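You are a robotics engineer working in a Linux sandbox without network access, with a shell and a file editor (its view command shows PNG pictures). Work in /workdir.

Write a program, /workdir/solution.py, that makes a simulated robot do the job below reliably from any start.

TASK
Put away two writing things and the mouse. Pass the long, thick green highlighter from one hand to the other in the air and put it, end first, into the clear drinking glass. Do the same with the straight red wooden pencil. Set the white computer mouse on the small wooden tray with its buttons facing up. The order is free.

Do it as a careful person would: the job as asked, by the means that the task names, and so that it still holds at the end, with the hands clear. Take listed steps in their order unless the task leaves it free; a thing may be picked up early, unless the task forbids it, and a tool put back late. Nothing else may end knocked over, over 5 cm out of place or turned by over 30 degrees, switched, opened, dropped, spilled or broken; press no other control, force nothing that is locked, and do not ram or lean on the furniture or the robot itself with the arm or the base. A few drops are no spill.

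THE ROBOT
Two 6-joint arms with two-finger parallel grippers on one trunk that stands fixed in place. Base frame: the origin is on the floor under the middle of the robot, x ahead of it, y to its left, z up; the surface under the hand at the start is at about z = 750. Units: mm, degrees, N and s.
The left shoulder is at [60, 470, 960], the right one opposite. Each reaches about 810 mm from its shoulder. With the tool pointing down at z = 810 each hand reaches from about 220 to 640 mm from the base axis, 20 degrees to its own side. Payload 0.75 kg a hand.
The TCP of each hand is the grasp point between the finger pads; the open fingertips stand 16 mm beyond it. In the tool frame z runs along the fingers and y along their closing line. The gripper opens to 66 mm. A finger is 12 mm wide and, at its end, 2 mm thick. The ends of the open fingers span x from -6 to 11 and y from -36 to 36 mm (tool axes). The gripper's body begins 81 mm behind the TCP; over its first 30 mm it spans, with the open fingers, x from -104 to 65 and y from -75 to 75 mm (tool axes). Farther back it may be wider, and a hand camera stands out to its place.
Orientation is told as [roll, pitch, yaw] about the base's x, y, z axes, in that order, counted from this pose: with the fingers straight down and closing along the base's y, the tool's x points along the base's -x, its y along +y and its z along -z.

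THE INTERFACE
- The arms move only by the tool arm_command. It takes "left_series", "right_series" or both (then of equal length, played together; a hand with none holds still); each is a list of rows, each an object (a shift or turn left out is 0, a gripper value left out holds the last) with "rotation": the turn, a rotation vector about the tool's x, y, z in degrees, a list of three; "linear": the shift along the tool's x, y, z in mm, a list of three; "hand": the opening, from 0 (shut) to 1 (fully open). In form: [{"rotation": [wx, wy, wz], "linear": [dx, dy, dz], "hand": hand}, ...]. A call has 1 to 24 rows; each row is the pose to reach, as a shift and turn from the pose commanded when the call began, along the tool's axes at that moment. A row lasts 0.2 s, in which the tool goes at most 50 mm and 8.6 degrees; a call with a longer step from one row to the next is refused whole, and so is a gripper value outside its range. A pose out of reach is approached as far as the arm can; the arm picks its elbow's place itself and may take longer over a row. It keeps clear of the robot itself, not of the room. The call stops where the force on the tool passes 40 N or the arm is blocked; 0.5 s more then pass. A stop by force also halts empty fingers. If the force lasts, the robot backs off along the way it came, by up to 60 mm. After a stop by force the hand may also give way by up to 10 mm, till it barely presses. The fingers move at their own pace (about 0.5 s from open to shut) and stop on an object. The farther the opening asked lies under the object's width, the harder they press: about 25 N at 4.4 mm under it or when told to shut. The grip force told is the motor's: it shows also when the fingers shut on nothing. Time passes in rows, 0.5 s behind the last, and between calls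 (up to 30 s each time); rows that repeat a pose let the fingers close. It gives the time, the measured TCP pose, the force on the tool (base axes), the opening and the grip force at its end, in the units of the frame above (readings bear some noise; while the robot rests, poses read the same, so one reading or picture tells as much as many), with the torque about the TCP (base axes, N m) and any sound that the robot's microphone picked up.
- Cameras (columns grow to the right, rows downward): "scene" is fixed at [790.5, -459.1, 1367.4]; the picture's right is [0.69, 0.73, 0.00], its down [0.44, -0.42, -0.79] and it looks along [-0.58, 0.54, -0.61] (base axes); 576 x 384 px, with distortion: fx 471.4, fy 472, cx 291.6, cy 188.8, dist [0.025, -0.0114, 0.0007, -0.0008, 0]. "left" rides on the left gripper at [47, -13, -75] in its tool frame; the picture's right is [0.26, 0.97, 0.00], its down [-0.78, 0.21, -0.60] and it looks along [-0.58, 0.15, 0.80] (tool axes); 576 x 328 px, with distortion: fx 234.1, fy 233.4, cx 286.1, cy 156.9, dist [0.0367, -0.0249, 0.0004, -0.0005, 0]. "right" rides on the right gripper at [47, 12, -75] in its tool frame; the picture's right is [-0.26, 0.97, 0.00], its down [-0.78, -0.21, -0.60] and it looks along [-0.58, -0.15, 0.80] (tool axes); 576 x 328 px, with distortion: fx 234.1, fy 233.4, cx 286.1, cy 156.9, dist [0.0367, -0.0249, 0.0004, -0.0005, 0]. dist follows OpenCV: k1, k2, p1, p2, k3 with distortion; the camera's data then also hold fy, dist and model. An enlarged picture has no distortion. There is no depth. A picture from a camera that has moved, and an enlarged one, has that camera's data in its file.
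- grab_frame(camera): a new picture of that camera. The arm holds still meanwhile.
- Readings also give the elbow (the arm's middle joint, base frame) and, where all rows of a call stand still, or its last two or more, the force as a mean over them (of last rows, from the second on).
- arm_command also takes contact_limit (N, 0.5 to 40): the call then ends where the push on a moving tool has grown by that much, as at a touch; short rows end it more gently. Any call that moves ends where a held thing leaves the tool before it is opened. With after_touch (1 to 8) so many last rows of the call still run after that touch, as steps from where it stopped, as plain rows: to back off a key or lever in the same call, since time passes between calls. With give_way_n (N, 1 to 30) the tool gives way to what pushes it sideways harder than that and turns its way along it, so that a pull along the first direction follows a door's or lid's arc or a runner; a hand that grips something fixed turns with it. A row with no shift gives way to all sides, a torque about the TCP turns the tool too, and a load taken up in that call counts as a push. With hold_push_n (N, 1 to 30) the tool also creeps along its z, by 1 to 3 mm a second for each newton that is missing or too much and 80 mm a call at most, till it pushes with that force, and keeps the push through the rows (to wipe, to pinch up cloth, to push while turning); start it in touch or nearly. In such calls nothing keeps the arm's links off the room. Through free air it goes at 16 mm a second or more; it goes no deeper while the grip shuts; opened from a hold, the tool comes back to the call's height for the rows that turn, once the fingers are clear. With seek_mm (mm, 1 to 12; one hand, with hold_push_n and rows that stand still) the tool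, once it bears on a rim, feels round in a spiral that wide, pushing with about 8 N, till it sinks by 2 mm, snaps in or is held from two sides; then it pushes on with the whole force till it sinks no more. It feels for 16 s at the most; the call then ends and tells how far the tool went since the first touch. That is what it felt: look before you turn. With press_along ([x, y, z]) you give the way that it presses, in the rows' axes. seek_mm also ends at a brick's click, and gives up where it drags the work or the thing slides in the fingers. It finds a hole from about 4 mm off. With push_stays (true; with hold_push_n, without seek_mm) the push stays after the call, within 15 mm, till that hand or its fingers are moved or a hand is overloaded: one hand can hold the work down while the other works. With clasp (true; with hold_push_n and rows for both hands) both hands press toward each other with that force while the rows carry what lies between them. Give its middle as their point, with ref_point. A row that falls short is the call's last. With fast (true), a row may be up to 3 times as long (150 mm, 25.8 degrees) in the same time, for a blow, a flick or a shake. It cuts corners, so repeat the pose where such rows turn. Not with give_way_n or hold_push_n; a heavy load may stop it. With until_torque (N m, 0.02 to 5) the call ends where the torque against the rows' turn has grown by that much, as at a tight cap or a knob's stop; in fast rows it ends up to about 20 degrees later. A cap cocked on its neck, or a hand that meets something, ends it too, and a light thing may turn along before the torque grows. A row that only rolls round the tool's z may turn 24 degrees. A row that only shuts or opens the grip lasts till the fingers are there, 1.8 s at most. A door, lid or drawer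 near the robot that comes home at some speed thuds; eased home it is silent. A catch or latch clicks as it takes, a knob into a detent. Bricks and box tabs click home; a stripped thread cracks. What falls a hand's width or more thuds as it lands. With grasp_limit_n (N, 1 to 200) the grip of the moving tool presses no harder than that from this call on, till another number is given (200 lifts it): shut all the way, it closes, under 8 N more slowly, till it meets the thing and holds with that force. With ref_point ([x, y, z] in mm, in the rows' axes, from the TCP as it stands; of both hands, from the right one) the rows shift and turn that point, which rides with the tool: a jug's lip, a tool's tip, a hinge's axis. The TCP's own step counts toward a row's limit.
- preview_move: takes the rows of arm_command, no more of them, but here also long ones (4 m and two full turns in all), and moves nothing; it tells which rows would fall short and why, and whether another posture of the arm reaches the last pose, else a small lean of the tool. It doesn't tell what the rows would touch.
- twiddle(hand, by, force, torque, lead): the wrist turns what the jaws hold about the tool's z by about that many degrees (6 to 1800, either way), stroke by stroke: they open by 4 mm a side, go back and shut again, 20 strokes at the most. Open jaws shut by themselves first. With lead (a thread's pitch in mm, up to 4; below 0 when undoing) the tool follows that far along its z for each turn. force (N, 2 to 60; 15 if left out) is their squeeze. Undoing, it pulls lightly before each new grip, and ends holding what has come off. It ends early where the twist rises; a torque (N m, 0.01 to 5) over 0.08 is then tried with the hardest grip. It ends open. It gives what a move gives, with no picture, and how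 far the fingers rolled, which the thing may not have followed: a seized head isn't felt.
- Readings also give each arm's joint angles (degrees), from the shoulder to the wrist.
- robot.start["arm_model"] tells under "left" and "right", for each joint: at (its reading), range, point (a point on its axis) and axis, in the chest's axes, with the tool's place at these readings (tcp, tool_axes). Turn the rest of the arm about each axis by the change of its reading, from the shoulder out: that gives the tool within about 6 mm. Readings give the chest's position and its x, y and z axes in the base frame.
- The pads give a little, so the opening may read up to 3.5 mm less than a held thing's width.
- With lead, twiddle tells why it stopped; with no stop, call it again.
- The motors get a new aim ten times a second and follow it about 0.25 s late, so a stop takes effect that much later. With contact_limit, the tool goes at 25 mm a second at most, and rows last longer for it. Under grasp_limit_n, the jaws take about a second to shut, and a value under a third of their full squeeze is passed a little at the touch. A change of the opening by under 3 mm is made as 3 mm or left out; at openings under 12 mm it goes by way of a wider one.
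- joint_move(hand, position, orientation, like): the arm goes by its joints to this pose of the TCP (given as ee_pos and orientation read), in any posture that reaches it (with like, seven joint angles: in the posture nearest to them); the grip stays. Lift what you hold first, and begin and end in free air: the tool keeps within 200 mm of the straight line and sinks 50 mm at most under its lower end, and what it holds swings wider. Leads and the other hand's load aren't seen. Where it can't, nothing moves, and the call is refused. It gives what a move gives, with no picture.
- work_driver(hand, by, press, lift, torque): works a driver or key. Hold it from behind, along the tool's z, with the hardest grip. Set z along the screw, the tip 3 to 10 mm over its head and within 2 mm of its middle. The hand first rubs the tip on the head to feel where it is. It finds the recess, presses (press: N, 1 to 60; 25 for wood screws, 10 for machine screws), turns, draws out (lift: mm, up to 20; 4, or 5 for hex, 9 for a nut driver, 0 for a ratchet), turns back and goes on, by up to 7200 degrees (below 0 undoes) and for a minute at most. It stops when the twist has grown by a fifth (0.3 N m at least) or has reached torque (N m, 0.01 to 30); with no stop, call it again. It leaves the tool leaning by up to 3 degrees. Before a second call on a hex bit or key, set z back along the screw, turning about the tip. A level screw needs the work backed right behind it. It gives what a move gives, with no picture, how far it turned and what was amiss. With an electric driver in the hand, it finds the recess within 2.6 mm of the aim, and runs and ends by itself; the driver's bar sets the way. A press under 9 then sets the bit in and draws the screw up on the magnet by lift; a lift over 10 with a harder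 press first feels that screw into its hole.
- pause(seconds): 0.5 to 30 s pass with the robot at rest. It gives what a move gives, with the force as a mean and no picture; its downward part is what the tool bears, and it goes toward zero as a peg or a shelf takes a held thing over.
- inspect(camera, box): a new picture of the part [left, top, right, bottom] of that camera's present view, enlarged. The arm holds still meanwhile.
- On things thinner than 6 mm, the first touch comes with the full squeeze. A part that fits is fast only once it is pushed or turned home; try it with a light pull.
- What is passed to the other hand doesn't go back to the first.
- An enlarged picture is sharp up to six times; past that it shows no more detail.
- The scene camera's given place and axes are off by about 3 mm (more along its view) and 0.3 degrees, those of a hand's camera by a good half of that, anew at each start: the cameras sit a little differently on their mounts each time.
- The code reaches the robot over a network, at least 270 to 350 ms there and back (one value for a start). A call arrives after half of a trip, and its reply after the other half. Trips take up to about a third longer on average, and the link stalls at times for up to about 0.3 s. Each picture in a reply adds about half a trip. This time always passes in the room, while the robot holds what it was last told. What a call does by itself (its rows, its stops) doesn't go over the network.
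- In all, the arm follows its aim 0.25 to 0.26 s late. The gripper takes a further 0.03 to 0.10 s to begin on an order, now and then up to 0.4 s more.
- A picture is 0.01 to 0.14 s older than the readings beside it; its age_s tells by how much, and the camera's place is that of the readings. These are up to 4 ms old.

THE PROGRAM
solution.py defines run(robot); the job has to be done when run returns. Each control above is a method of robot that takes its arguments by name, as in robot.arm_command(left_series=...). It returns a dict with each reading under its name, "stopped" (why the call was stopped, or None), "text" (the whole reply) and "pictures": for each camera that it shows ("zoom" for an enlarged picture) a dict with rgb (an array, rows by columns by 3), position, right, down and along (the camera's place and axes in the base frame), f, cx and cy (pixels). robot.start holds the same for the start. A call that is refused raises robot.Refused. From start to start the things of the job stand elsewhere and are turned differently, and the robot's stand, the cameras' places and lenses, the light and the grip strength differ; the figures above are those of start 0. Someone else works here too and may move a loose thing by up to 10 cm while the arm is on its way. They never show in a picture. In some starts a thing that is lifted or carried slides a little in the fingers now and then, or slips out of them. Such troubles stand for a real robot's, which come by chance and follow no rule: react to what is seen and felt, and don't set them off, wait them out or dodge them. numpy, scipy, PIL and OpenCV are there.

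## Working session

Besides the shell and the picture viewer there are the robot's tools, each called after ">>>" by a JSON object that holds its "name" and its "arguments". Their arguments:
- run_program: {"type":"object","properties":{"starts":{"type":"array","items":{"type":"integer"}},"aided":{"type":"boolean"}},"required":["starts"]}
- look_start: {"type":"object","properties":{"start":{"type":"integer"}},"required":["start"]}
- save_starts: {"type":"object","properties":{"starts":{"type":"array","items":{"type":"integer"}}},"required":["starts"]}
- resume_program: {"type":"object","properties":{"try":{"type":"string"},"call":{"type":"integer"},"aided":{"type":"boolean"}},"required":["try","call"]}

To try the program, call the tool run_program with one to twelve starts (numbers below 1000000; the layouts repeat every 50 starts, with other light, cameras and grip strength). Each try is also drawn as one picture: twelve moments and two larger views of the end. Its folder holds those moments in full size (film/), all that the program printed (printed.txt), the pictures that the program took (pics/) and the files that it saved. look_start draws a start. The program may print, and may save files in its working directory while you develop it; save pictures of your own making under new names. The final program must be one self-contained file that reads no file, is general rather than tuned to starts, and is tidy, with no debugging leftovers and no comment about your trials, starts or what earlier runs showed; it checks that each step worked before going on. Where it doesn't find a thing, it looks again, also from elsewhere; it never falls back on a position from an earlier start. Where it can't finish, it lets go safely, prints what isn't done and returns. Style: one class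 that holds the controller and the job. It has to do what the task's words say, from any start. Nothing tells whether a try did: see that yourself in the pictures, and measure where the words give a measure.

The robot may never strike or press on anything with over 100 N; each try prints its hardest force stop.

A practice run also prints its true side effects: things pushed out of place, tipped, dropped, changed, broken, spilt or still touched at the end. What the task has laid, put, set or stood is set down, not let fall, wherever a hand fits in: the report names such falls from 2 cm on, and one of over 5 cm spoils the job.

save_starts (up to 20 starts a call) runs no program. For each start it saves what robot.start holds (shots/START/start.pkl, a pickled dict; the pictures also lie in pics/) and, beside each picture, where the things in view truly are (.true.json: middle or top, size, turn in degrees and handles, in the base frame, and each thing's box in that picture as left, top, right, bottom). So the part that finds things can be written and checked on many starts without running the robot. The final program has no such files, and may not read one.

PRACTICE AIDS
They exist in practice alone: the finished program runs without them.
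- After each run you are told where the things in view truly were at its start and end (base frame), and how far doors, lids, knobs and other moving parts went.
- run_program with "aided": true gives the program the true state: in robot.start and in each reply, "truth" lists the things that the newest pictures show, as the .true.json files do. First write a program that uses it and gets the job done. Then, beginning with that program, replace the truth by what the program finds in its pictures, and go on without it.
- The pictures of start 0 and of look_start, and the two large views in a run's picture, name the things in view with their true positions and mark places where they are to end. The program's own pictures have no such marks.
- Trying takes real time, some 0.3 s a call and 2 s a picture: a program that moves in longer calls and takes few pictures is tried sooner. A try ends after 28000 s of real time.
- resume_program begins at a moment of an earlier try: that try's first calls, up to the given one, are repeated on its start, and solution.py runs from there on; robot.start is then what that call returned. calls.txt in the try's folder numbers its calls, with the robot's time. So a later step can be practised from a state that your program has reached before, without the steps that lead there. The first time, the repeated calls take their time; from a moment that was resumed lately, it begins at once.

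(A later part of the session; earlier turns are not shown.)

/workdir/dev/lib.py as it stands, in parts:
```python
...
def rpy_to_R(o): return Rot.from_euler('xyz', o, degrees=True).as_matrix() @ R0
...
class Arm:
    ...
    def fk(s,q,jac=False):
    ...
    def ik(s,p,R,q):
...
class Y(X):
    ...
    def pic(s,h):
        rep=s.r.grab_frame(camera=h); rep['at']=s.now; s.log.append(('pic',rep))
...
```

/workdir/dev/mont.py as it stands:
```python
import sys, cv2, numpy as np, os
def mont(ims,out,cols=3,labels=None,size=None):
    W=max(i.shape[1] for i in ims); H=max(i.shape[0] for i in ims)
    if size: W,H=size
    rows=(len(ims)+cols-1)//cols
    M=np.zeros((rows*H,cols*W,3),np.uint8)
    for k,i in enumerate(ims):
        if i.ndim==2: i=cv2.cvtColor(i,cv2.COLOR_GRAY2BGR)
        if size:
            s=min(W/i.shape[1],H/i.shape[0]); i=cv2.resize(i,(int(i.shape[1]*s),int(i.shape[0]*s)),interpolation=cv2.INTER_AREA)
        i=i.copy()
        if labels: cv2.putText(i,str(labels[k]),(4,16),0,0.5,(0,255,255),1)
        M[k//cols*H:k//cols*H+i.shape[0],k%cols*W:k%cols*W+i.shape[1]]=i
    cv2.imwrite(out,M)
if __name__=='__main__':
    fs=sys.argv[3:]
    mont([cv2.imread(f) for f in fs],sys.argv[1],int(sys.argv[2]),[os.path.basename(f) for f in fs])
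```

```bash
cd /workdir; cat > dev/fric.py <<'E'
import sys; sys.path.insert(0,'/workdir/dev')
from lib import *
np.set_printoptions(suppress=True,precision=2,linewidth=200)
log=pickle.load(open(sys.argv[1],'rb')); st=log[0][1]
for h in sys.argv[2:]:
    a=Arm(st,h); qp=None
    for tag,r in log:
        if r.get('h')==h:
            q=np.array(r[h+'_joint angles'])[J]
            q,_=a.ik(np.array(r[h+'_ee_pos']),rpy_to_R(r[h+'_orientation']),q)
            qc,e=a.ik(*r['cmd'][h],q)
            p,R,Jm=a.fk(q,True)
            W=np.r_[np.array(r[h+'_ft_force'])/1000,r[h+'_torque']]
            f=lambda v:' '.join('%6.2f'%x for x in v)
            print('%-5s'%tag,'dq',f(q-qp if qp is not None else q*0),'| c-q',f(qc-q),'| tau',f(Jm.T@W),'|',np.round(p-r['cmd'][h][0],1))
            qp=q
E
python3 dev/fric.py runs/004_start0/log.pkl right | head -70
```

```text
jm    dq   0.00  -0.00   0.00  -0.00   0.00   0.00 | c-q  -0.31  -1.19   0.22   0.07  -0.16  -0.20 | tau   0.38  -0.43  -4.41   0.26  -1.99   0.04 | [ 2.3  1.6 -4. ]
go    dq  29.28  50.16 -39.77   8.94 -23.66  86.42 | c-q   0.35  -0.01  -1.32  -0.03  -0.25   0.46 | tau   0.48   2.56   6.85  -0.45   4.61  -0.10 | [-2.4 -6.3 -8.2]
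go    dq  15.56 -18.08  29.21  -9.51 -30.79 -49.59 | c-q   0.30  -2.19   0.04  -0.15  -0.20   0.14 | tau  -0.63   0.07  -5.22  -0.22  -3.00  -0.02 | [  2.3  -0.9 -19.5]
go    dq  -3.65  12.56 -18.00   6.02   7.23 -113.47 | c-q  -0.09  -0.25  -1.00  -0.04   0.12  -0.14 | tau   0.56   1.83   6.09  -0.13   3.67  -0.06 | [-3.  -2.5 -9.1]
pause dq  -0.03   0.03  -0.09   0.03  -0.03  -0.13 | c-q  -0.05  -0.28  -0.91  -0.07   0.15  -0.01 | tau   0.61   1.03   5.03  -0.06   3.21  -0.02 | [-2.5 -2.3 -8.8]
pause dq  -0.03   0.06  -0.17  -0.05   0.02   0.02 | c-q  -0.02  -0.34  -0.75  -0.02   0.13  -0.02 | tau   0.94   0.19   3.49   0.05   2.39  -0.04 | [-1.8 -2.  -8.3]
go    dq  -0.52 -21.22  35.72   3.13 -10.31 152.79 | c-q  -0.23  -2.06   0.30   0.50  -0.22  -0.16 | tau   0.32   0.19  -4.89   0.16  -2.80  -0.09 | [ -0.4   0.7 -14. ]
go    dq  -1.09 -10.40   4.42 -24.57   9.77 -135.74 | c-q  -0.13  -1.74   0.32  -0.33  -0.56  -0.30 | tau   1.15  -0.17  -4.68   0.09  -2.55   0.09 | [ -0.7   1.1 -10.4]
go    dq   1.51  -0.14   1.59  -3.13  -2.74   1.88 | c-q   0.26  -0.89   0.22  -0.24  -0.39   0.27 | tau  -0.16  -1.12  -4.10  -0.42  -1.67   0.07 | [ 1.1 -1.  -5.2]
go    dq  -2.36  -0.46  -0.58   6.29   2.20  -5.40 | c-q  -0.30  -1.49  -1.15   0.36   0.57  -0.22 | tau   0.68   3.56   3.79   0.50   0.64  -0.04 | [ -3.1  -1.6 -16.1]
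go    dq   0.76  -0.08  -2.09  -1.26   3.58   3.29 | c-q   0.12  -0.55  -1.14   0.04   0.49  -0.03 | tau  -0.70   2.54   4.91   0.31   1.76   0.06 | [ -1.9  -3.4 -10.2]
go    dq   0.23  -0.82   1.45  -3.35  -1.48   0.40 | c-q   0.23  -1.55   0.16  -0.55  -0.32   0.35 | tau  -0.02  -0.25  -4.60  -0.43  -2.35   0.05 | [ 0.4 -0.1 -9.8]
go    dq   1.94  -0.16   2.45  -1.94  -2.84   1.59 | c-q   0.13  -1.61   0.19   0.03  -0.38  -0.07 | tau   0.32  -0.08  -4.47  -0.38  -2.30   0.03 | [ 1.  -0.6 -9.6]
go    dq   0.04  -0.09  -2.69   3.07   2.94  -0.20 | c-q  -0.27  -0.04  -1.17   0.24   0.34   0.10 | tau  -0.58   1.58   4.91   0.30   2.15   0.04 | [-3.7 -2.7 -7. ]
go    dq  -2.01   1.07  -0.56   0.56  -1.59  -0.74 | c-q  -0.22   0.16  -0.99   0.10  -0.31  -0.10 | tau   0.15   0.96   4.85   0.52   2.84   0.01 | [-4.4 -3.8 -5.5]
go    dq   1.52  -0.68   1.10   0.24   2.22  -0.93 | c-q   0.48  -1.63   0.19  -0.28   0.31   0.31 | tau   0.45  -0.07  -4.69  -0.38  -3.12  -0.04 | [ 3.   0.4 -9. ]
go    dq -14.46  42.47 -67.23  16.77  47.56  81.80 | c-q  -0.10  -0.19  -1.21   0.16   0.33   0.45 | tau   0.38   2.83   6.81  -0.01   4.89  -0.02 | [-2.1 -1.3 -7.9]
pause dq  -0.03   0.11  -0.24   0.09   0.08   0.08 | c-q  -0.07  -0.29  -0.97   0.07   0.25   0.37 | tau   0.38   2.71   6.32  -0.03   4.50  -0.02 | [-1.7 -0.9 -7.6]
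pause dq  -0.02   0.19  -0.37   0.00   0.17   0.09 | c-q  -0.05  -0.48  -0.60   0.07   0.08   0.28 | tau   0.85   1.46   4.46   0.20   3.44  -0.01 | [-1.1 -0.6 -7.4]
go    dq  11.03  11.12  -6.91   3.99 -15.04 -18.75 | c-q   0.22  -0.27  -1.17   0.07  -0.25  -0.14 | tau   0.40   3.68   7.40  -0.23   6.15   0.02 | [-1.2 -5.4 -9.8]
go    dq  12.00 -19.11  39.05 -12.28 -24.05  30.70 | c-q   0.25  -2.80   0.82  -0.39  -0.81   0.47 | tau  -0.14  -0.80  -5.87  -0.22  -3.74   0.06 | [  0.7  -1.4 -21.2]
go    dq -13.57  12.50 -19.20  -1.18  25.10 -38.42 | c-q  -0.27  -0.20  -1.02  -0.24   0.21  -0.40 | tau  -0.16   2.75   6.87   0.54   4.42   0.02 | [-5.1 -0.9 -6.9]
pause dq   0.00   0.15  -0.32  -0.10   0.18  -0.01 | c-q  -0.27  -0.35  -0.70  -0.14   0.03  -0.39 | tau  -0.39   2.03   5.89   0.39   3.89   0.04 | [-4.4 -0.6 -6.6]
pause dq  -0.06   0.10  -0.21  -0.00   0.11  -0.07 | c-q  -0.21  -0.45  -0.49  -0.14  -0.08  -0.32 | tau  -0.21   1.47   4.00   0.35   2.65   0.04 | [-3.7 -0.6 -6.4]
go    dq  -8.11 -16.40  23.48   8.97  -7.45 -67.08 | c-q  -0.12  -2.34   0.15   0.06   0.20  -0.18 | tau   0.20  -0.17  -5.57   0.05  -4.27   0.00 | [ -0.6   0.4 -17.1]
go    dq   0.25  -0.04   0.37   1.68   0.11  -0.71 | c-q   0.17  -2.07   0.44   0.45  -0.12  -0.08 | tau  -0.31  -0.53  -4.64  -0.14  -3.43  -0.01 | [  2.1  -1.9 -13.6]
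go    dq  -2.97   0.10  -2.74  -0.14   3.59  -1.28 | c-q  -0.07   0.17  -1.61  -0.09   0.92   0.23 | tau   0.70   1.81   6.14   0.30   3.38   0.05 | [-4.3 -2.3 -6.5]
go    dq   2.46  -1.31   3.91  -2.43  -3.89   4.93 | c-q   0.42  -2.28   0.08  -0.48  -0.24   0.50 | tau  -0.28  -0.79  -5.77  -0.07  -3.59  -0.01 | [ -0.5  -2.4 -16.6]
go    dq  -0.31  -0.17   0.18   0.74  -0.27  -3.47 | c-q  -0.12  -1.05  -1.14   0.09   0.55  -0.24 | tau   0.22   2.97   4.65  -0.06   1.66   0.03 | [ -4.1  -2.5 -13.4]
go    dq  -1.65  -0.65   0.05   1.77   0.53  -1.34 | c-q  -0.26  -2.06  -0.14   0.32   0.40  -0.18 | tau  -0.26  -0.92  -5.87  -0.13  -3.92   0.02 | [ -1.    0.3 -16.1]
go    dq   2.67   3.95  -7.10  -4.31   5.49   4.25 | c-q   0.23   0.01  -1.25  -0.17   0.61   0.12 | tau  -0.65   1.51   5.82  -0.14   3.37  -0.02 | [-2.3 -3.5 -6. ]
go    dq  -0.67  -2.46   6.21   3.40  -3.29  -3.30 | c-q  -0.21  -2.40   0.27   0.29  -0.27  -0.48 | tau   0.18  -0.59  -5.47   0.06  -3.42   0.03 | [ -1.3  -0.3 -16.4]
go    dq  -0.67   1.14   0.23   1.37  -5.77   0.68 | c-q  -0.20  -0.05  -1.07   0.11  -0.27   0.07 | tau   0.45   1.81   5.79  -0.06   3.63  -0.09 | [-6.  -3.4 -5.4]
go    dq  -0.73 -18.68  16.77   6.47 -15.84 -27.39 | c-q  -0.29  -1.79   0.08   0.43  -0.31  -0.53 | tau   0.05  -0.13  -4.63   0.22  -2.68  -0.06 | [ -1.1   0.4 -12.9]
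go    dq   0.00   1.61   0.28   2.24   1.34  83.30 | c-q  -0.32   0.04  -0.11   0.36   0.19   0.38 | tau   0.06  -2.69  -3.04   0.18  -0.69  -0.05 | [-0.9  0.8 -0.4]
go    dq  -1.87   1.12   5.17   8.45  -5.50  78.05 | c-q  -0.27  -0.45   0.35   0.30  -0.50   0.28 | tau   0.20  -2.36  -3.14   0.40  -0.66  -0.09 | [-1.2  1.  -1.8]
pause dq  -0.13   0.05   0.33   0.24  -0.31   0.15 | c-q  -0.14  -0.50   0.02   0.06  -0.18   0.13 | tau   0.51  -1.61  -2.06   0.33  -0.29  -0.10 | [-1.4  0.2 -3.5]
pause dq  -0.04   0.00   0.11  -0.01  -0.03   0.03 | c-q  -0.09  -0.50  -0.09   0.07  -0.16   0.10 | tau   0.27  -1.00  -1.48   0.18  -0.27  -0.07 | [-1.6 -0.4 -4.1]
go    dq  15.72  42.00 -67.45 -29.41  38.34  28.94 | c-q   0.16   0.25  -2.06  -0.34   0.96   0.01 | tau  -1.47   3.55   6.79   0.07   5.33  -0.02 | [-2.1 -3.4 -8.3]
go    dq -11.45 -14.31  31.33  14.74 -14.49 -91.16 | c-q  -0.13  -2.44   0.02   0.15   0.40  -0.49 | tau   0.02  -0.48  -6.11   0.13  -4.96  -0.05 | [ -1.8  -0.9 -20.7]
go    dq  18.00   8.79 -19.26  -8.09  -4.39  51.28 | c-q   0.23  -0.48  -0.85  -0.22   0.10   0.50 | tau  -0.26   3.55   7.40   0.13   5.02   0.03 | [-0.6 -4.1 -9.8]
pause dq   0.09   0.17  -0.41  -0.27   0.03   0.23 | c-q   0.14  -0.65  -0.44   0.05   0.07   0.27 | tau  -0.67   2.01   5.37  -0.01   3.90   0.02 | [ 0.1 -2.8 -9.1]
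pause dq   0.03   0.10  -0.23  -0.00   0.13   0.02 | c-q   0.11  -0.75  -0.21   0.05  -0.06   0.25 | tau  -0.12   1.42   3.88   0.14   2.86   0.00 | [ 0.1 -2.3 -8.9]
go    dq  -0.03   0.12   0.07   1.11  -0.64  -2.70 | c-q  -0.24  -0.53  -0.50   0.53  -0.26  -0.60 | tau   0.42   1.38   5.29   0.10   4.52   0.01 | [-2.5 -2.7 -8.4]
go    dq   0.79  -0.01   2.93  -1.30  -1.92   5.10 | c-q   0.15  -1.40  -0.11  -0.06  -0.01   0.21 | tau  -0.23  -2.32  -4.38  -0.12  -2.71  -0.01 | [ -0.2  -2.9 -14.8]
go    dq  -2.22  -0.95   1.62   6.41  -0.25  -6.77 | c-q  -0.22  -2.95   0.37   0.47  -0.40  -0.57 | tau  -0.42  -2.00  -7.06  -0.06  -5.19   0.00 | [ -2.5  -2.6 -27.7]
go    dq   1.50  -0.07  -1.62  -3.81  -0.26   4.96 | c-q   0.23  -0.80  -1.15  -0.26  -0.07   0.38 | tau  -0.31   3.04   6.21   0.02   4.46   0.02 | [ -2.   -6.1 -15. ]
go    dq  -0.12   0.03  -0.19  -0.68   1.09  -0.70 | c-q  -0.05  -1.82  -0.11  -0.37   0.03   0.00 | tau   0.21  -0.00  -1.01   0.20  -1.12   0.08 | [ -2.8  -1.3 -19.1]
go    dq  -0.40  -0.48   3.52   0.26  -1.62  -0.53 | c-q  -0.26  -2.82   0.10   0.26  -0.18  -0.43 | tau   0.59  -2.06  -7.19   0.07  -5.18  -0.01 | [ -3.6  -2.5 -27.6]
go    dq  -0.19   1.05  -6.04  -0.19   2.97   1.86 | c-q  -0.24   0.05  -1.75  -0.04   0.67   0.12 | tau  -0.25   3.51   7.41   0.07   5.07   0.04 | [-4.9 -2.8 -9.3]
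go    dq   0.71   0.10   3.86  -2.18  -2.53   0.06 | c-q   0.26  -2.78   0.18  -0.34  -0.27  -0.25 | tau   0.23  -1.38  -6.77   0.07  -5.22   0.08 | [ -0.7  -4.2 -27.2]
go    dq -21.14 -25.80  39.72  23.17 -18.95 -60.29 | c-q  -0.30  -2.43   0.39   0.59  -0.06  -0.41 | tau  -0.85  -0.10  -5.10   0.23  -3.27  -0.07 | [ -1.1   0.5 -18.2]
go    dq  -4.80  13.37 -23.03  -9.76  27.48 -78.59 | c-q  -0.01  -0.30  -0.73  -0.13   0.16  -0.15 | tau  -0.00   2.10   6.33  -0.40   3.76   0.08 | [-3.1 -1.4 -6. ]
go    dq  18.37   6.98 -15.26  -9.26  -5.79  74.49 | c-q   0.10  -0.52  -0.40  -0.13  -0.32   0.26 | tau  -0.27   3.59   7.42  -0.07   4.74   0.05 | [-1.6 -2.8 -7.7]
pause dq   0.04   0.09  -0.26  -0.12   0.07   0.08 | c-q   0.06  -0.61  -0.14  -0.01  -0.39   0.18 | tau   0.12   2.62   6.28   0.10   4.19   0.02 | [-1.1 -2.2 -7.1]
pause dq   0.04   0.03  -0.06  -0.01  -0.07   0.04 | c-q   0.02  -0.64  -0.08  -0.00  -0.32   0.14 | tau   0.12   0.83   3.95   0.10   2.99   0.00 | [-1.1 -1.6 -7. ]
go    dq  -3.45  -3.16  -4.05  12.69   9.12  41.84 | c-q  -0.10  -2.83  -0.46   0.15  -0.15   0.39 | tau   1.04   3.78   2.05  -0.08  -0.22  -0.07 | [ -1.   -0.4 -30.2]
go    dq   7.42  -3.42  11.99  -9.18  -9.54 -17.31 | c-q   0.09  -2.53   0.05  -0.00  -0.25  -0.60 | tau  -0.64  -1.19  -6.67   0.10  -4.75   0.06 | [ -0.1  -1.6 -23.7]
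go    dq   0.78  -0.14  -0.82  -2.01  -0.41   1.76 | c-q   0.18  -1.26  -0.45  -0.14  -0.59   0.12 | tau  -0.44   2.70   4.63  -0.15   2.93   0.00 | [ -1.3  -4.2 -15.1]
go    dq   0.01  -0.05   0.08   2.50   0.76  -1.81 | c-q  -0.35  -2.48  -0.42   0.42   0.18  -0.36 | tau   0.10   2.55   0.40  -0.10  -1.05   0.02 | [ -2.5  -0.3 -25.8]
go    dq  -1.02   1.38  -2.42  -0.26   1.07   1.94 | c-q  -0.16  -0.17  -1.12  -0.28   0.45   0.31 | tau   0.43   2.73   7.07  -0.04   4.60  -0.03 | [-3.8 -1.3 -7.8]
go    dq   0.75  -5.27   7.94   0.51  -4.51  -1.28 | c-q   0.19  -2.91   0.97   0.30  -0.93  -0.33 | tau  -0.55  -1.75  -6.47  -0.07  -4.20  -0.03 | [  2.6  -0.8 -21.9]
go    dq  -1.64   3.43  -7.62   0.20   7.05  -2.33 | c-q  -0.23  -0.30  -0.83   0.08   0.20  -0.43 | tau   0.42   2.43   6.66  -0.01   4.43   0.04 | [-3.1 -1.1 -7.6]
go    dq  -0.20   0.18   0.95   0.22  -1.43  -0.10 | c-q  -0.16  -1.21   0.63   0.02  -0.69   0.20 | tau   0.34  -2.40  -4.04   0.19  -2.08  -0.03 | [-1.2  0.9 -8.1]
go    dq   2.10  -0.01   1.03  -1.21  -1.93   1.71 | c-q   0.25  -2.30   0.19  -0.22  -0.36   0.29 | tau  -0.54  -2.13  -6.78   0.07  -4.51  -0.01 | [  1.   -1.5 -20.7]
go    dq   0.02  -0.45   1.87   1.43  -0.21  -2.04 | c-q   0.03  -2.70   0.53   0.20  -0.58  -0.38 | tau  -0.08  -1.10  -6.33   0.16  -4.49  -0.00 | [  0.5  -0.8 -22.4]
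go    dq  -2.62  -6.06  15.39 -19.08 -14.03 -116.90 | c-q  -0.24  -2.57   0.37   0.04  -0.35  -0.33 | tau   0.89  -0.13  -5.24  -0.07  -3.65   0.08 | [ -1.9   0.5 -21.1]
pause dq  -0.01  -0.10   0.14  -0.07  -0.09  -0.18 | c-q  -0.23  -2.47   0.23   0.10  -0.26  -0.16 | tau   1.43   0.33  -4.13   0.15  -3.16   0.05 | [ -1.9   0.1 -20.9]
pause dq  -0.02  -0.12   0.10  -0.02   0.04   0.08 | c-q  -0.20  -2.35   0.13   0.12  -0.30  -0.24 | tau   0.85   0.84  -2.72   0.00  -2.28  -0.01 | [ -2.   -0.5 -20.4]
go    dq  -5.38 -14.54  16.14  20.40  10.96 105.83 | c-q  -0.13  -1.95   0.15   0.14  -0.28   0.62 | tau  -0.20  -0.70  -5.56   0.10  -3.17  -0.07 | [ -0.9  -0.3 -12.8]
```

```bash
cd /workdir; python3 dev/mont.py dev/a.png 3 $(ls runs/004_start0/pics/*.png | awk 'NR>3 && NR%5==0'); cat > dev/fr2.py <<'E'
import sys; sys.path.insert(0,'/workdir/dev')
from lib import *
np.set_printoptions(suppress=True,precision=3,linewidth=200)
for f in sys.argv[1:]:
  log=pickle.load(open(f,'rb')); st=log[0][1]
  for h in ('left','right'):
    a=Arm(st,h); qp=None; D=[]
    for tag,r in log:
        if r.get('h')==h:
            q=np.array(r[h+'_joint angles'])[J]
            q,_=a.ik(np.array(r[h+'_ee_pos']),rpy_to_R(r[h+'_orientation']),q)
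            qc,e=a.ik(*r['cmd'][h],q)
            p,R,Jm=a.fk(q,True)
            if tag=='go' and qp is not None:
                # direction at the end of a straight move
                pp,Rp=a.fk(qp)
                v=np.degrees(np.linalg.solve(Jm,np.r_[p-pp,Rot.from_matrix(R@Rp.T).as_rotvec()]))
                g=Jm[2]-(np.cross(Jm[3:].T,R[:,2]*120))[:,2]
                D.append((v,q-qp,qc-q,g))
            qp=q
    V,DQ,O,G=map(np.array,zip(*D))
    print(f,h)
    for i in range(6):
        for sg in (1,-1):
            m=(V[:,i]*sg>.8)&(DQ[:,i]*sg>.8)
            A=np.c_[np.ones(m.sum()),G[m,i]/100]
            if i in (0,5): A=A[:,:1]
            c=np.linalg.lstsq(A,O[m,i],rcond=None)[0]
            print('  j',i,sg,m.sum(),c,'sd %.2f'%np.std(O[m,i]-A@c),'mean %.2f'%O[m,i].mean(), 'g %.0f..%.0f'%(G[m,i].min(),G[m,i].max()))
E
python3 dev/fr2.py runs/004_start*/log.pkl
```

```text
runs/004_start0/log.pkl left
  j 0 1 19 [0.177] sd 0.08 mean 0.18 g 0..0
  j 0 -1 22 [-0.259] sd 0.11 mean -0.26 g -0..-0
  j 1 1 26 [0.166 0.063] sd 0.14 mean -0.15 g -580..-383
  j 1 -1 17 [0.102 0.531] sd 0.12 mean -2.25 g -575..-250
  j 2 1 26 [1.164 0.359] sd 0.19 mean 0.09 g -324..-267
  j 2 -1 31 [0.165 0.419] sd 0.31 mean -1.09 g -320..-274
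  j 3 1 25 [0.254 0.888] sd 0.19 mean 0.30 g -12..22
  j 3 -1 27 [-0.186 -0.067] sd 0.24 mean -0.18 g -20..18
  j 4 1 31 [0.485 0.481] sd 0.26 mean 0.43 g -31..13
  j 4 -1 24 [-0.269  0.387] sd 0.21 mean -0.34 g -34..-2
  j 5 1 22 [0.248] sd 0.29 mean 0.25 g -0..0
  j 5 -1 30 [-0.376] sd 0.23 mean -0.38 g -0..0
runs/004_start0/log.pkl right
  j 0 1 18 [0.237] sd 0.10 mean 0.24 g 0..0
  j 0 -1 21 [-0.203] sd 0.09 mean -0.20 g 0..0
  j 1 1 19 [0.506 0.13 ] sd 0.20 mean -0.16 g -567..-331
  j 1 -1 19 [0.164 0.56 ] sd 0.13 mean -2.26 g -534..-251
  j 2 1 30 [-0.632 -0.308] sd 0.24 mean 0.30 g -326..-270
  j 2 -1 23 [-3.303 -0.716] sd 0.38 mean -1.11 g -332..-276
  j 3 1 26 [0.305 0.351] sd 0.16 mean 0.32 g -16..19
  j 3 -1 25 [-0.194  0.266] sd 0.15 mean -0.21 g -17..13
  j 4 1 22 [0.43  0.616] sd 0.27 mean 0.36 g -40..10
  j 4 -1 25 [-0.348  0.095] sd 0.20 mean -0.36 g -42..11
  j 5 1 27 [0.267] sd 0.20 mean 0.27 g -0..0
  j 5 -1 28 [-0.294] sd 0.24 mean -0.29 g -0..0
runs/004_start4/log.pkl left
  j 0 1 19 [0.184] sd 0.07 mean 0.18 g 0..0
  j 0 -1 23 [-0.246] sd 0.11 mean -0.25 g -0..-0
  j 1 1 24 [0.801 0.183] sd 0.22 mean -0.13 g -581..-394
  j 1 -1 18 [0.075 0.585] sd 0.15 mean -2.51 g -576..-252
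  j 2 1 26 [0.879 0.204] sd 0.26 mean 0.27 g -324..-266
  j 2 -1 31 [-0.915  0.036] sd 0.38 mean -1.02 g -321..-274
  j 3 1 27 [0.317 1.044] sd 0.18 mean 0.36 g -14..22
  j 3 -1 26 [-0.208  0.221] sd 0.15 mean -0.21 g -20..18
  j 4 1 32 [0.368 0.025] sd 0.29 mean 0.37 g -32..13
  j 4 -1 23 [-0.383  0.185] sd 0.26 mean -0.42 g -34..-2
  j 5 1 22 [0.235] sd 0.18 mean 0.23 g -0..0
  j 5 -1 30 [-0.302] sd 0.20 mean -0.30 g -0..0
runs/004_start4/log.pkl right
  j 0 1 20 [0.179] sd 0.12 mean 0.18 g 0..0
  j 0 -1 20 [-0.206] sd 0.06 mean -0.21 g 0..0
  j 1 1 20 [0.117 0.051] sd 0.21 mean -0.14 g -568..-332
  j 1 -1 19 [-0.181  0.505] sd 0.12 mean -2.37 g -534..-252
  j 2 1 29 [-0.793 -0.329] sd 0.23 mean 0.19 g -325..-270
  j 2 -1 23 [-2.108 -0.366] sd 0.33 mean -0.99 g -332..-276
  j 3 1 26 [0.222 0.739] sd 0.16 mean 0.26 g -16..20
  j 3 -1 26 [-0.226  0.836] sd 0.20 mean -0.27 g -17..13
  j 4 1 24 [0.392 0.839] sd 0.20 mean 0.29 g -39..10
  j 4 -1 26 [-0.279  0.497] sd 0.21 mean -0.36 g -42..11
  j 5 1 26 [0.315] sd 0.16 mean 0.31 g -0..0
  j 5 -1 29 [-0.349] sd 0.19 mean -0.35 g -0..0
```

View /workdir/dev/a.png

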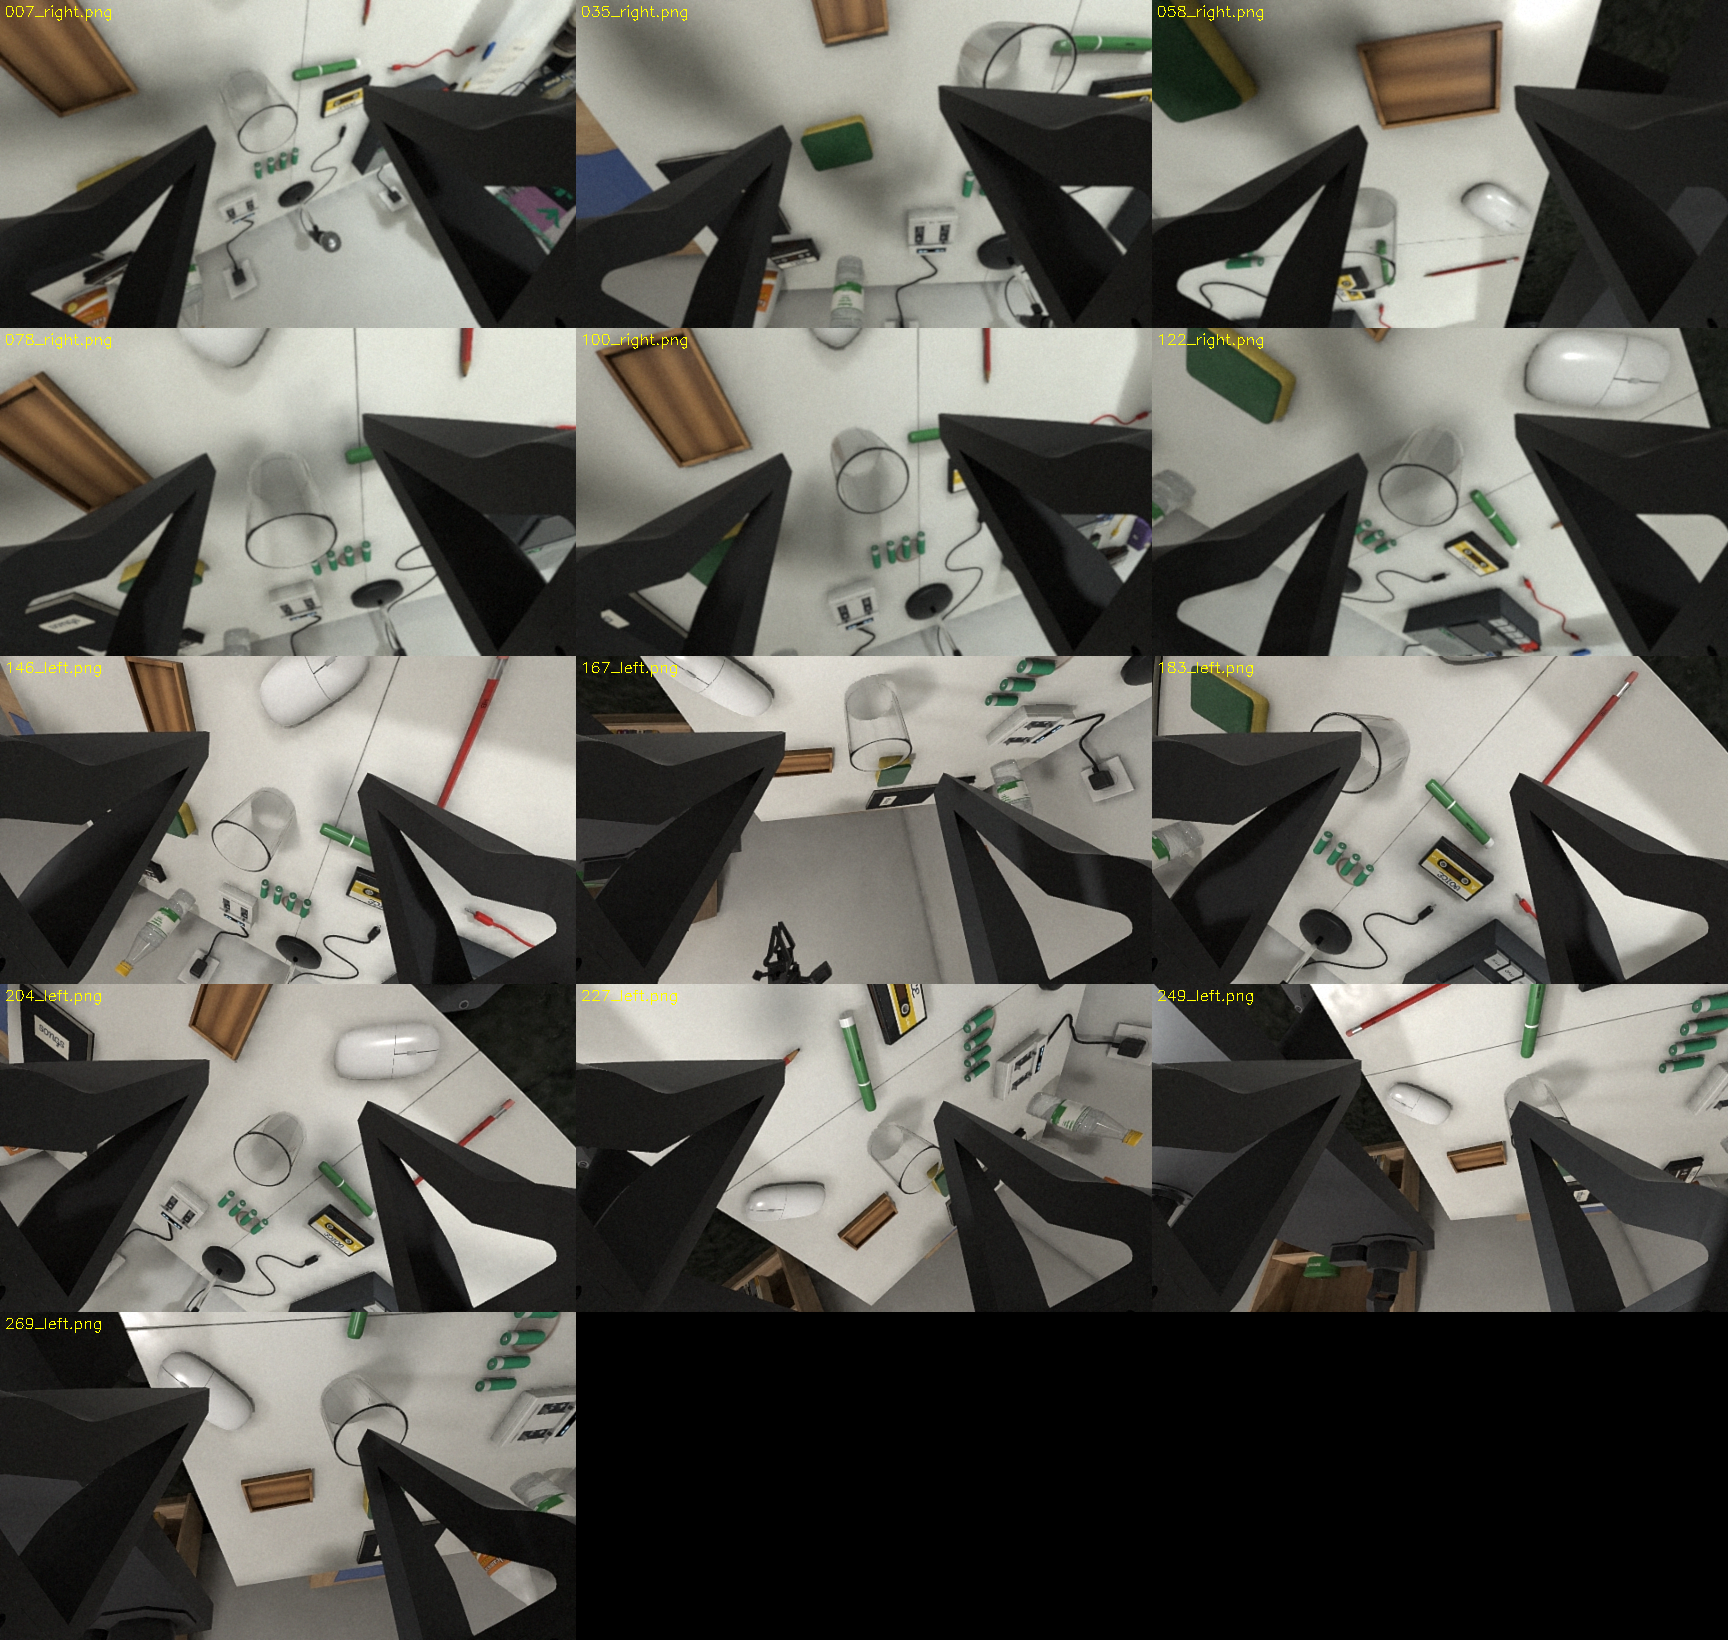

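```bash
cd /workdir; cat > dev/vis.py <<'E'
import sys; sys.path.insert(0,'/workdir/dev')
from lib import *
from mont import mont
np.set_printoptions(suppress=True,precision=2,linewidth=200)
def rotm(v): return cv2.Rodrigues(np.radians(np.asarray(v,float)))[0]
class View:
    def __init__(s,pic,white=None):
        rgb=pic['rgb']; s.f=np.array([pic['f'],pic.get('fy',pic['f'])]); s.c=np.array([pic['cx'],pic['cy']])
        if 'dist' in pic:
            K=np.array([[s.f[0],0,s.c[0]],[0,s.f[1],s.c[1]],[0,0,1]])
            mx,my=cv2.initUndistortRectifyMap(K,np.array(pic['dist']),None,K,rgb.shape[1::-1],cv2.CV_32FC1)
            rgb=cv2.remap(rgb,mx,my,cv2.INTER_CUBIC,borderMode=cv2.BORDER_REPLICATE)
        s.rgb=rgb; s.pos=np.array(pic['position'],float)
        s.R=Rot.from_matrix(np.c_[pic['right'],pic['down'],pic['along']]).as_matrix()
        im=cv2.GaussianBlur(rgb.astype(np.float32),(0,0),.7)
        g=im.mean(2); br=im[(g>np.percentile(g,70))]
        w=np.median(br,0); im=im/w
        R,G,B=im.transpose(2,0,1)
        s.m={'green':(G-R)/(G+R+.3)*3,'red':(R-G)/(R+G+.3)*2,'brown':(R-B)/(R+B+.3)*3,'light':np.log(im.mean(2)+.08)}
        s.m['dark']=-s.m['light']
        s.valid=np.ones(g.shape,np.float32)
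    def proj(s,P):
        Q=(P-s.pos)@s.R
        return Q[...,:2]/np.maximum(Q[...,2:],5)*s.f+s.c
def ring(x,r,n=16):
    a=np.arange(n)*2*np.pi/n
    return np.c_[np.full(n,x),r*np.cos(a),r*np.sin(a)]
def box(l,w,z0,z1): return np.array([[x,y,z] for x in(-l/2,l/2) for y in(-w/2,w/2) for z in(z0,z1)],float)
a=np.linspace(0,2*np.pi,41)
SH={'highlighter':[('hull','green',np.vstack([ring(-53,8),ring(57,8.4),ring(61,6)]))],
    'pencil':[('hull','red',np.vstack([ring(-63.5,3.8),ring(69,3.8)]))],
    'wooden tray':[('hull','brown',box(120,80,-6,6))],
    'cassette':[('hull','dark',box(100,64,-6,6))],
    'drinking glass':[('line','dark',np.c_[39*np.cos(a),39*np.sin(a),a*0+45.5])]}
def outline(v,kind,P,gap=4,maxn=80):
    uv=v.proj(P)
    if kind=='hull':
        if (((P-v.pos)@v.R[:,2])<10).any(): return None
        i=cv2.convexHull(uv.astype(np.float32),returnPoints=False)[:,0]; i=np.r_[i,i[0]]
        P=P[i];uv=uv[i]
    elif kind=='edge' or kind=='line':
        ok=((P-v.pos)@v.R[:,2])>30; P=P[ok];uv=uv[ok]
        if len(P)<2: return None
    d=np.diff(uv,axis=0); L=np.linalg.norm(d,axis=1)+1e-9; S=np.r_[0,np.cumsum(L)]
    t=np.arange(gap/2,min(S[-1],6000),gap); k=np.clip(np.searchsorted(S,t)-1,0,len(L)-1)
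    X=P[k]+(P[k+1]-P[k])*((t-S[k])/L[k])[:,None]
    n=np.c_[d[k,1],-d[k,0]]/L[k,None]
    u=v.proj(X); H,W=v.valid.shape
    ok=(u[:,0]>2)&(u[:,0]<W-3)&(u[:,1]>2)&(u[:,1]<H-3)
    X=X[ok];n=n[ok]
    if len(X)>maxn: j=np.linspace(0,len(X)-1,maxn).astype(int);X=X[j];n=n[j]
    return (X,n) if len(X) else None
def profiles(v,kind,name,u,n,r,sig):
    t=np.arange(-r-6,r+6.1,.5)
    tg=np.c_[-n[:,1],n[:,0]]
    def smp(m,o): 
        xy=(u[:,None]+t[None,:,None]*n[:,None]+o*tg[:,None]).astype(np.float32)
        return cv2.remap(m,xy[...,0],xy[...,1],cv2.INTER_LINEAR,borderMode=cv2.BORDER_REPLICATE)
    p=sum(smp(v.m[name],o) for o in(-1.3,0,1.3))/3
    from scipy.ndimage import gaussian_filter1d as gf, minimum_filter1d as mf
    if kind=='line':
        p=gf(p,sig,axis=1); k=int(4+2*sig)
        resp=np.zeros_like(p); resp[:,k:-k]=np.minimum(p[:,k:-k]-p[:,:-2*k],p[:,k:-k]-p[:,2*k:])*2.5
    else: resp=-gf(p,2*sig,axis=1,order=1)*(2*sig+2)*2.5
    resp=np.tanh(np.maximum(resp,0)*1.5)*(mf(smp(v.valid,0),7,axis=1)>.9)
    return resp[:,12:-12].astype(np.float32)
def fit(v,parts,pivot,sd,x0=None,rounds=((30,2.5),(12,1.5),(5,1),(3,.8),(3,.8)),rng=np.random.default_rng(0)):
    """move the camera by x (shift, turn about pivot)"""
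    pos0,R0_=v.pos.copy(),v.R.copy(); x=np.zeros(6) if x0 is None else np.array(x0,float); sd=np.array(sd,float)
    def setx(x): D=rotm(x[3:]); v.R=D@R0_; v.pos=D@(pos0-pivot)+pivot+x[:3]
    for it,(r,sig) in enumerate(rounds):
        setx(x); Xs=[];Ns=[];Rs=[]
        for kind,name,P in parts:
            o=outline(v,kind,P)
            if o is None: continue
            Xs.append(o[0]);Ns.append(o[1]);Rs.append(profiles(v,kind,name,v.proj(o[0]),o[1],r,sig))
        X=np.vstack(Xs);N=np.vstack(Ns);Rp=np.vstack(Rs); u=v.proj(X)
        Jm=np.zeros((len(X),6))
        for k in range(6):
            e=np.zeros(6);e[k]=.05;setx(x+e);Jm[:,k]=((v.proj(X)-u)*N).sum(1)/.05
        C=np.linalg.inv(np.diag(1/sd**2)+Jm.T@Jm/len(X)/(r/4)**2); Lc=np.linalg.cholesky(C)
        d=np.zeros(6); idx=np.arange(len(X))
        for sc in (1,1,.5,.5,.25,.12):
            D=d+np.vstack([np.zeros(6),rng.normal(size=(1500,6))@Lc.T*sc])
            k=np.clip(np.rint((D@Jm.T+r)*2).astype(int),0,Rp.shape[1]-1)
            S=Rp[idx,k].sum(1)-.5*(((x+D)/sd)**2).sum(1)
            d=D[S.argmax()]
        t=np.arange(Rp.shape[1])/2-r
        for _ in range(5):
            w=Rp**3*np.exp(-.5*((t-(Jm@d)[:,None])/(1.5*sig))**2)
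            m=(w*t).sum(1)/(w.sum(1)+1e-9); ww=w.max(1)**(1/3)
            H=Jm.T@(Jm*ww[:,None])/2+np.diag(1/sd**2)
            d=np.linalg.solve(H,Jm.T@(ww*m)/2-x/sd**2)
        x=x+d
    setx(x)
    return x,np.sqrt(np.diag(np.linalg.inv(H))),(ww>.3).sum(),len(X),(X,ww)
def world(truth):
    parts=[]
    for t in truth:
        if t['name'] in SH:
            c=np.array(t['centre']); c[2]=np.mean(t['foot_top_z'])
            for k,n,P in SH[t['name']]: parts.append((k,n,P@rotm([0,0,t['yaw']]).T+c))
    return parts
def draw(v,X,ww=None):
    im=v.rgb[:,:,::-1].copy()
    for i,u in enumerate(v.proj(X)):
        cv2.circle(im,(int(u[0]*8),int(u[1]*8)),7,(0,255,0) if ww is None or ww[i]>.3 else (0,0,255),-1,cv2.LINE_AA,3)
    return im
E
cat > dev/t1.py <<'E'
from vis import *
ims=[]
for i in (0,4,3,10,13,16):
    s=pickle.load(open(f'shots/{i}/start.pkl','rb')); T=json=__import__('json').load(open(f'shots/{i}/pics/000_scene.true.json'))['things']
    v=View(s['pictures']['scene']); cas=[t for t in T if t['name']=='cassette'][0]['centre']
    x,sd,n,N,(X,ww)=fit(v,world(T),v.pos,[3,3,3,.3,.3,.3],rounds=((8,1.5),(5,1),(3,.8),(3,.8)))
    # seam and edge
    ys=np.arange(-150,-60,.25)+cas[1]; xs=np.arange(280,400,2.)
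    P=np.stack(np.broadcast_arrays(xs[None],ys[:,None],750.),-1); u=v.proj(P).astype(np.float32)
    p=cv2.remap(v.m['light'],u[...,0],u[...,1],1); p=p-cv2.GaussianBlur(p,(0,0),12); p=np.median(p,1)
    xs=np.arange(220,290,.25); y2=np.arange(-150,250,4.)
    P=np.stack(np.broadcast_arrays(xs[:,None],y2[None],750.),-1); u=v.proj(P).astype(np.float32)
    e=np.median(cv2.remap(np.exp(v.m['light']),u[...,0],u[...,1],1),1)
    print(i,x,sd,n,N,cas,'seam',ys[p.argmin()],'edge',xs[np.gradient(e).argmax()])
    ims.append(draw(v,X,ww))
mont(ims,'dev/a.png')
E
cd /workdir; PYTHONPATH=dev python3 dev/t1.py
```

```text
Traceback (most recent call last):
  File "/workdir/dev/t1.py", line 1, in <module>
    from vis import *
  File "/workdir/dev/vis.py", line 2, in <module>
    from lib import *
  File "/workdir/dev/lib.py", line 1, in <module>
    import numpy as np, cv2, pickle, time
ModuleNotFoundError: No module named 'cv2'
```

View /workdir/dev/a.png

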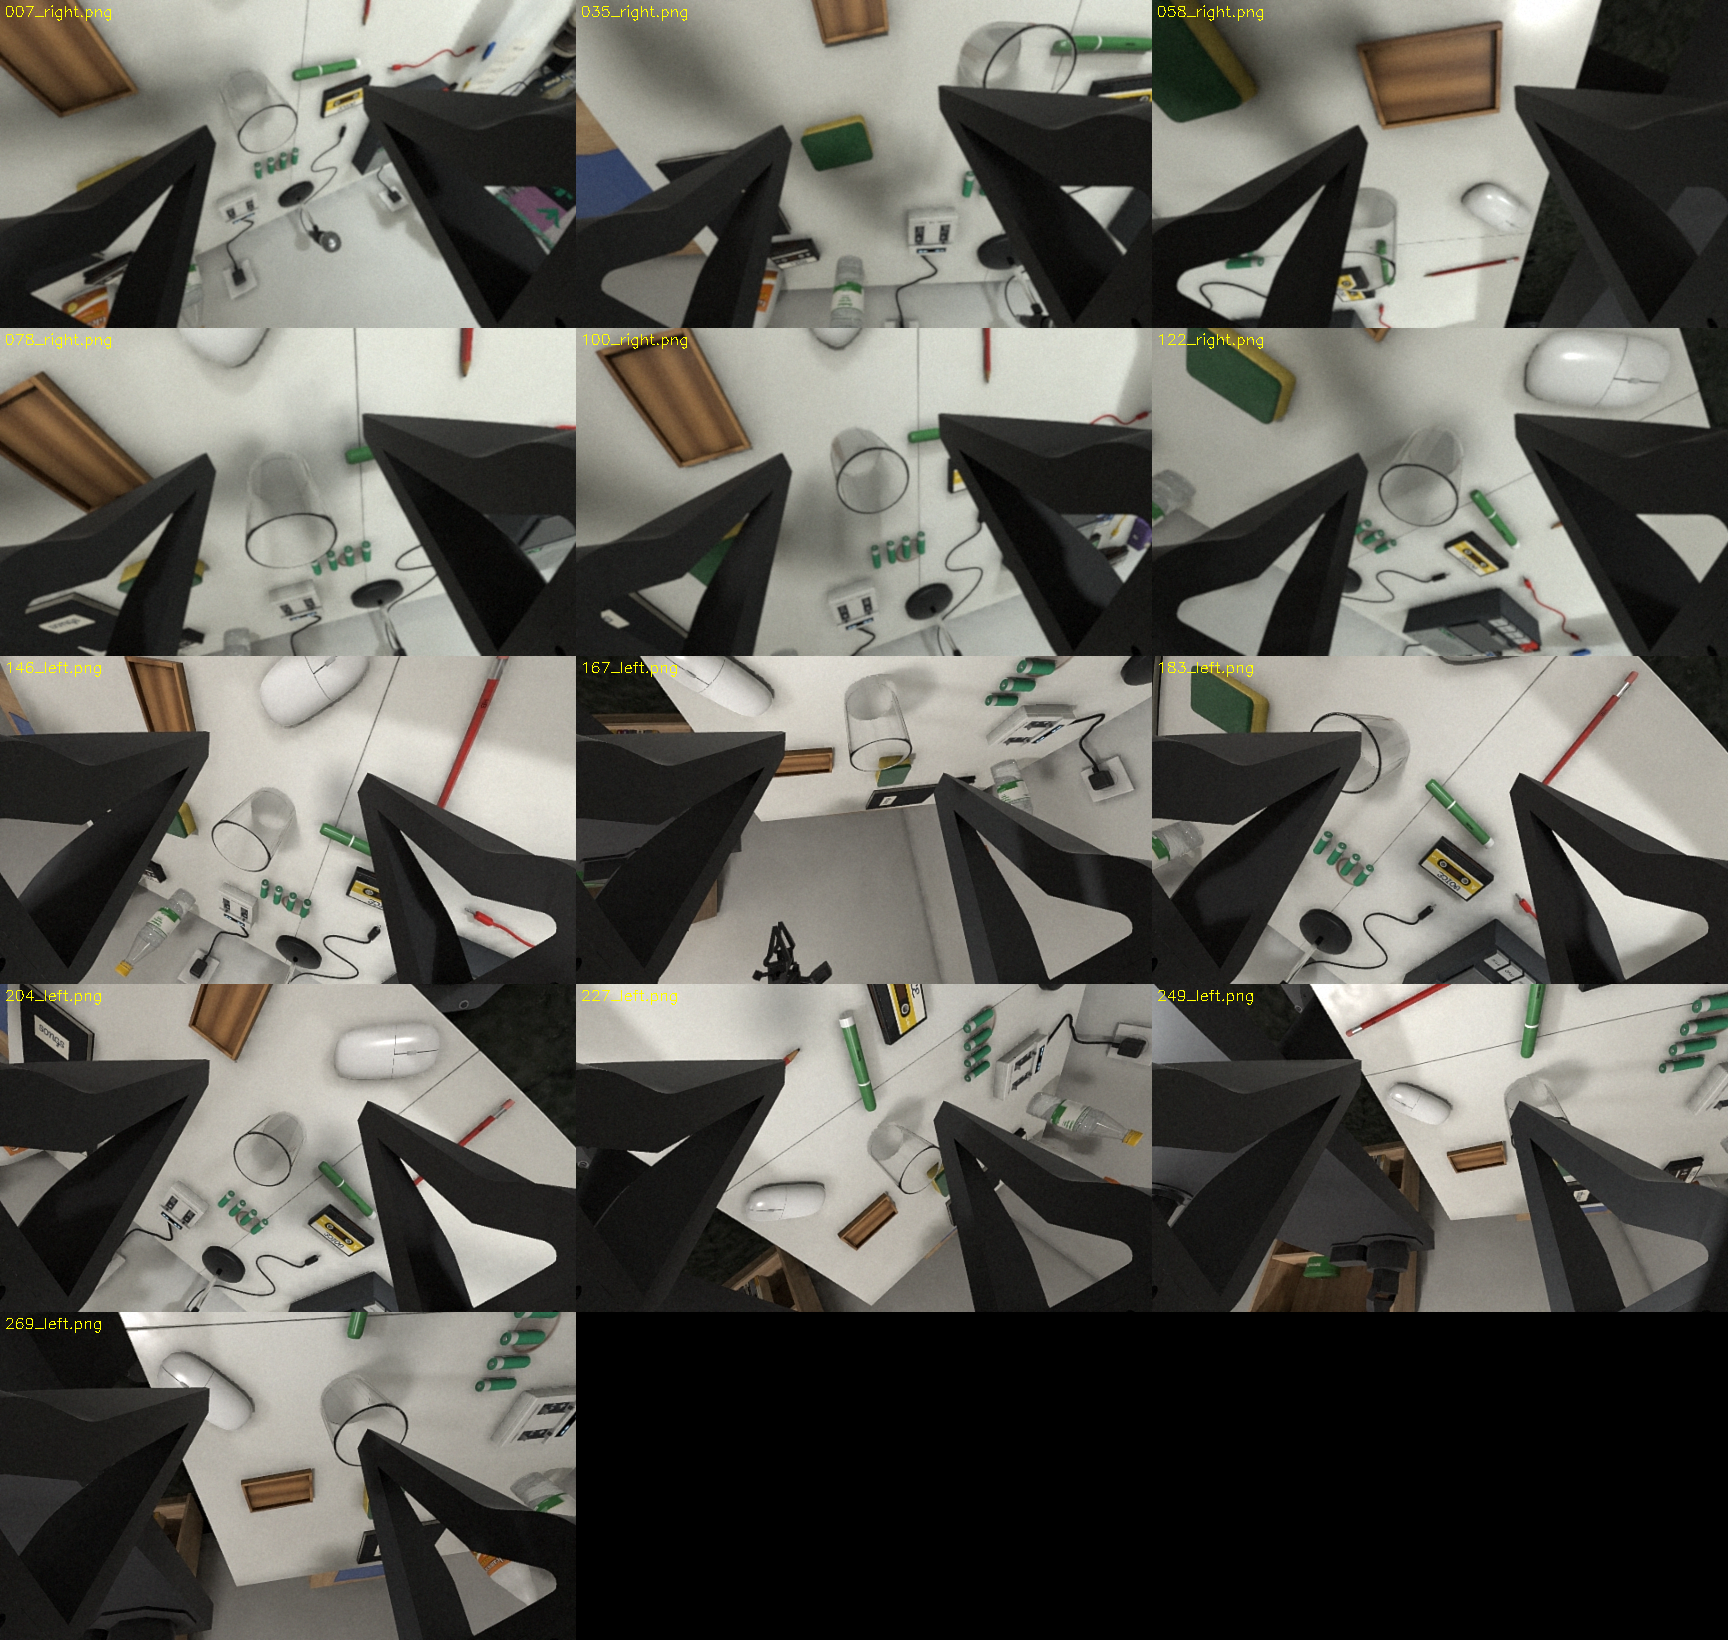

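```bash
cd /workdir; python3 dev/t1.py
```

```text
0 [ 3.57 -2.12  1.04 -0.37  0.09  0.03] [2.1  1.59 1.92 0.12 0.15 0.11] 192 193 [565.0, 200.0, 756.0] seam 99.25 edge 249.0
4 [-0.25  0.73  1.2  -0.04 -0.13 -0.09] [1.75 2.01 1.69 0.13 0.14 0.1 ] 207 207 [565.0, 150.0, 756.0] seam 50.0 edge 249.0
3 [ 1.29  1.29  3.54 -0.03  0.05  0.02] [2.2  1.92 2.06 0.14 0.15 0.1 ] 197 200 [615.0, 100.0, 756.0] seam -0.5 edge 251.75
10 [ 0.96 -0.02  0.11  0.01 -0.13  0.04] [1.83 2.09 1.69 0.13 0.14 0.09] 200 209 [615.0, 100.0, 756.0] seam -0.75 edge 230.0Traceback (most recent call last):
  File "/workdir/dev/t1.py", line 5, in <module>
    v=View(s['pictures']['scene']); cas=[t for t in T if t['name']=='cassette'][0]['centre']
                                        ~~~~~~~~~~~~~~~~~~~~~~~~~~~~~~~~~~~~~~~^^^
IndexError: list index out of range
```

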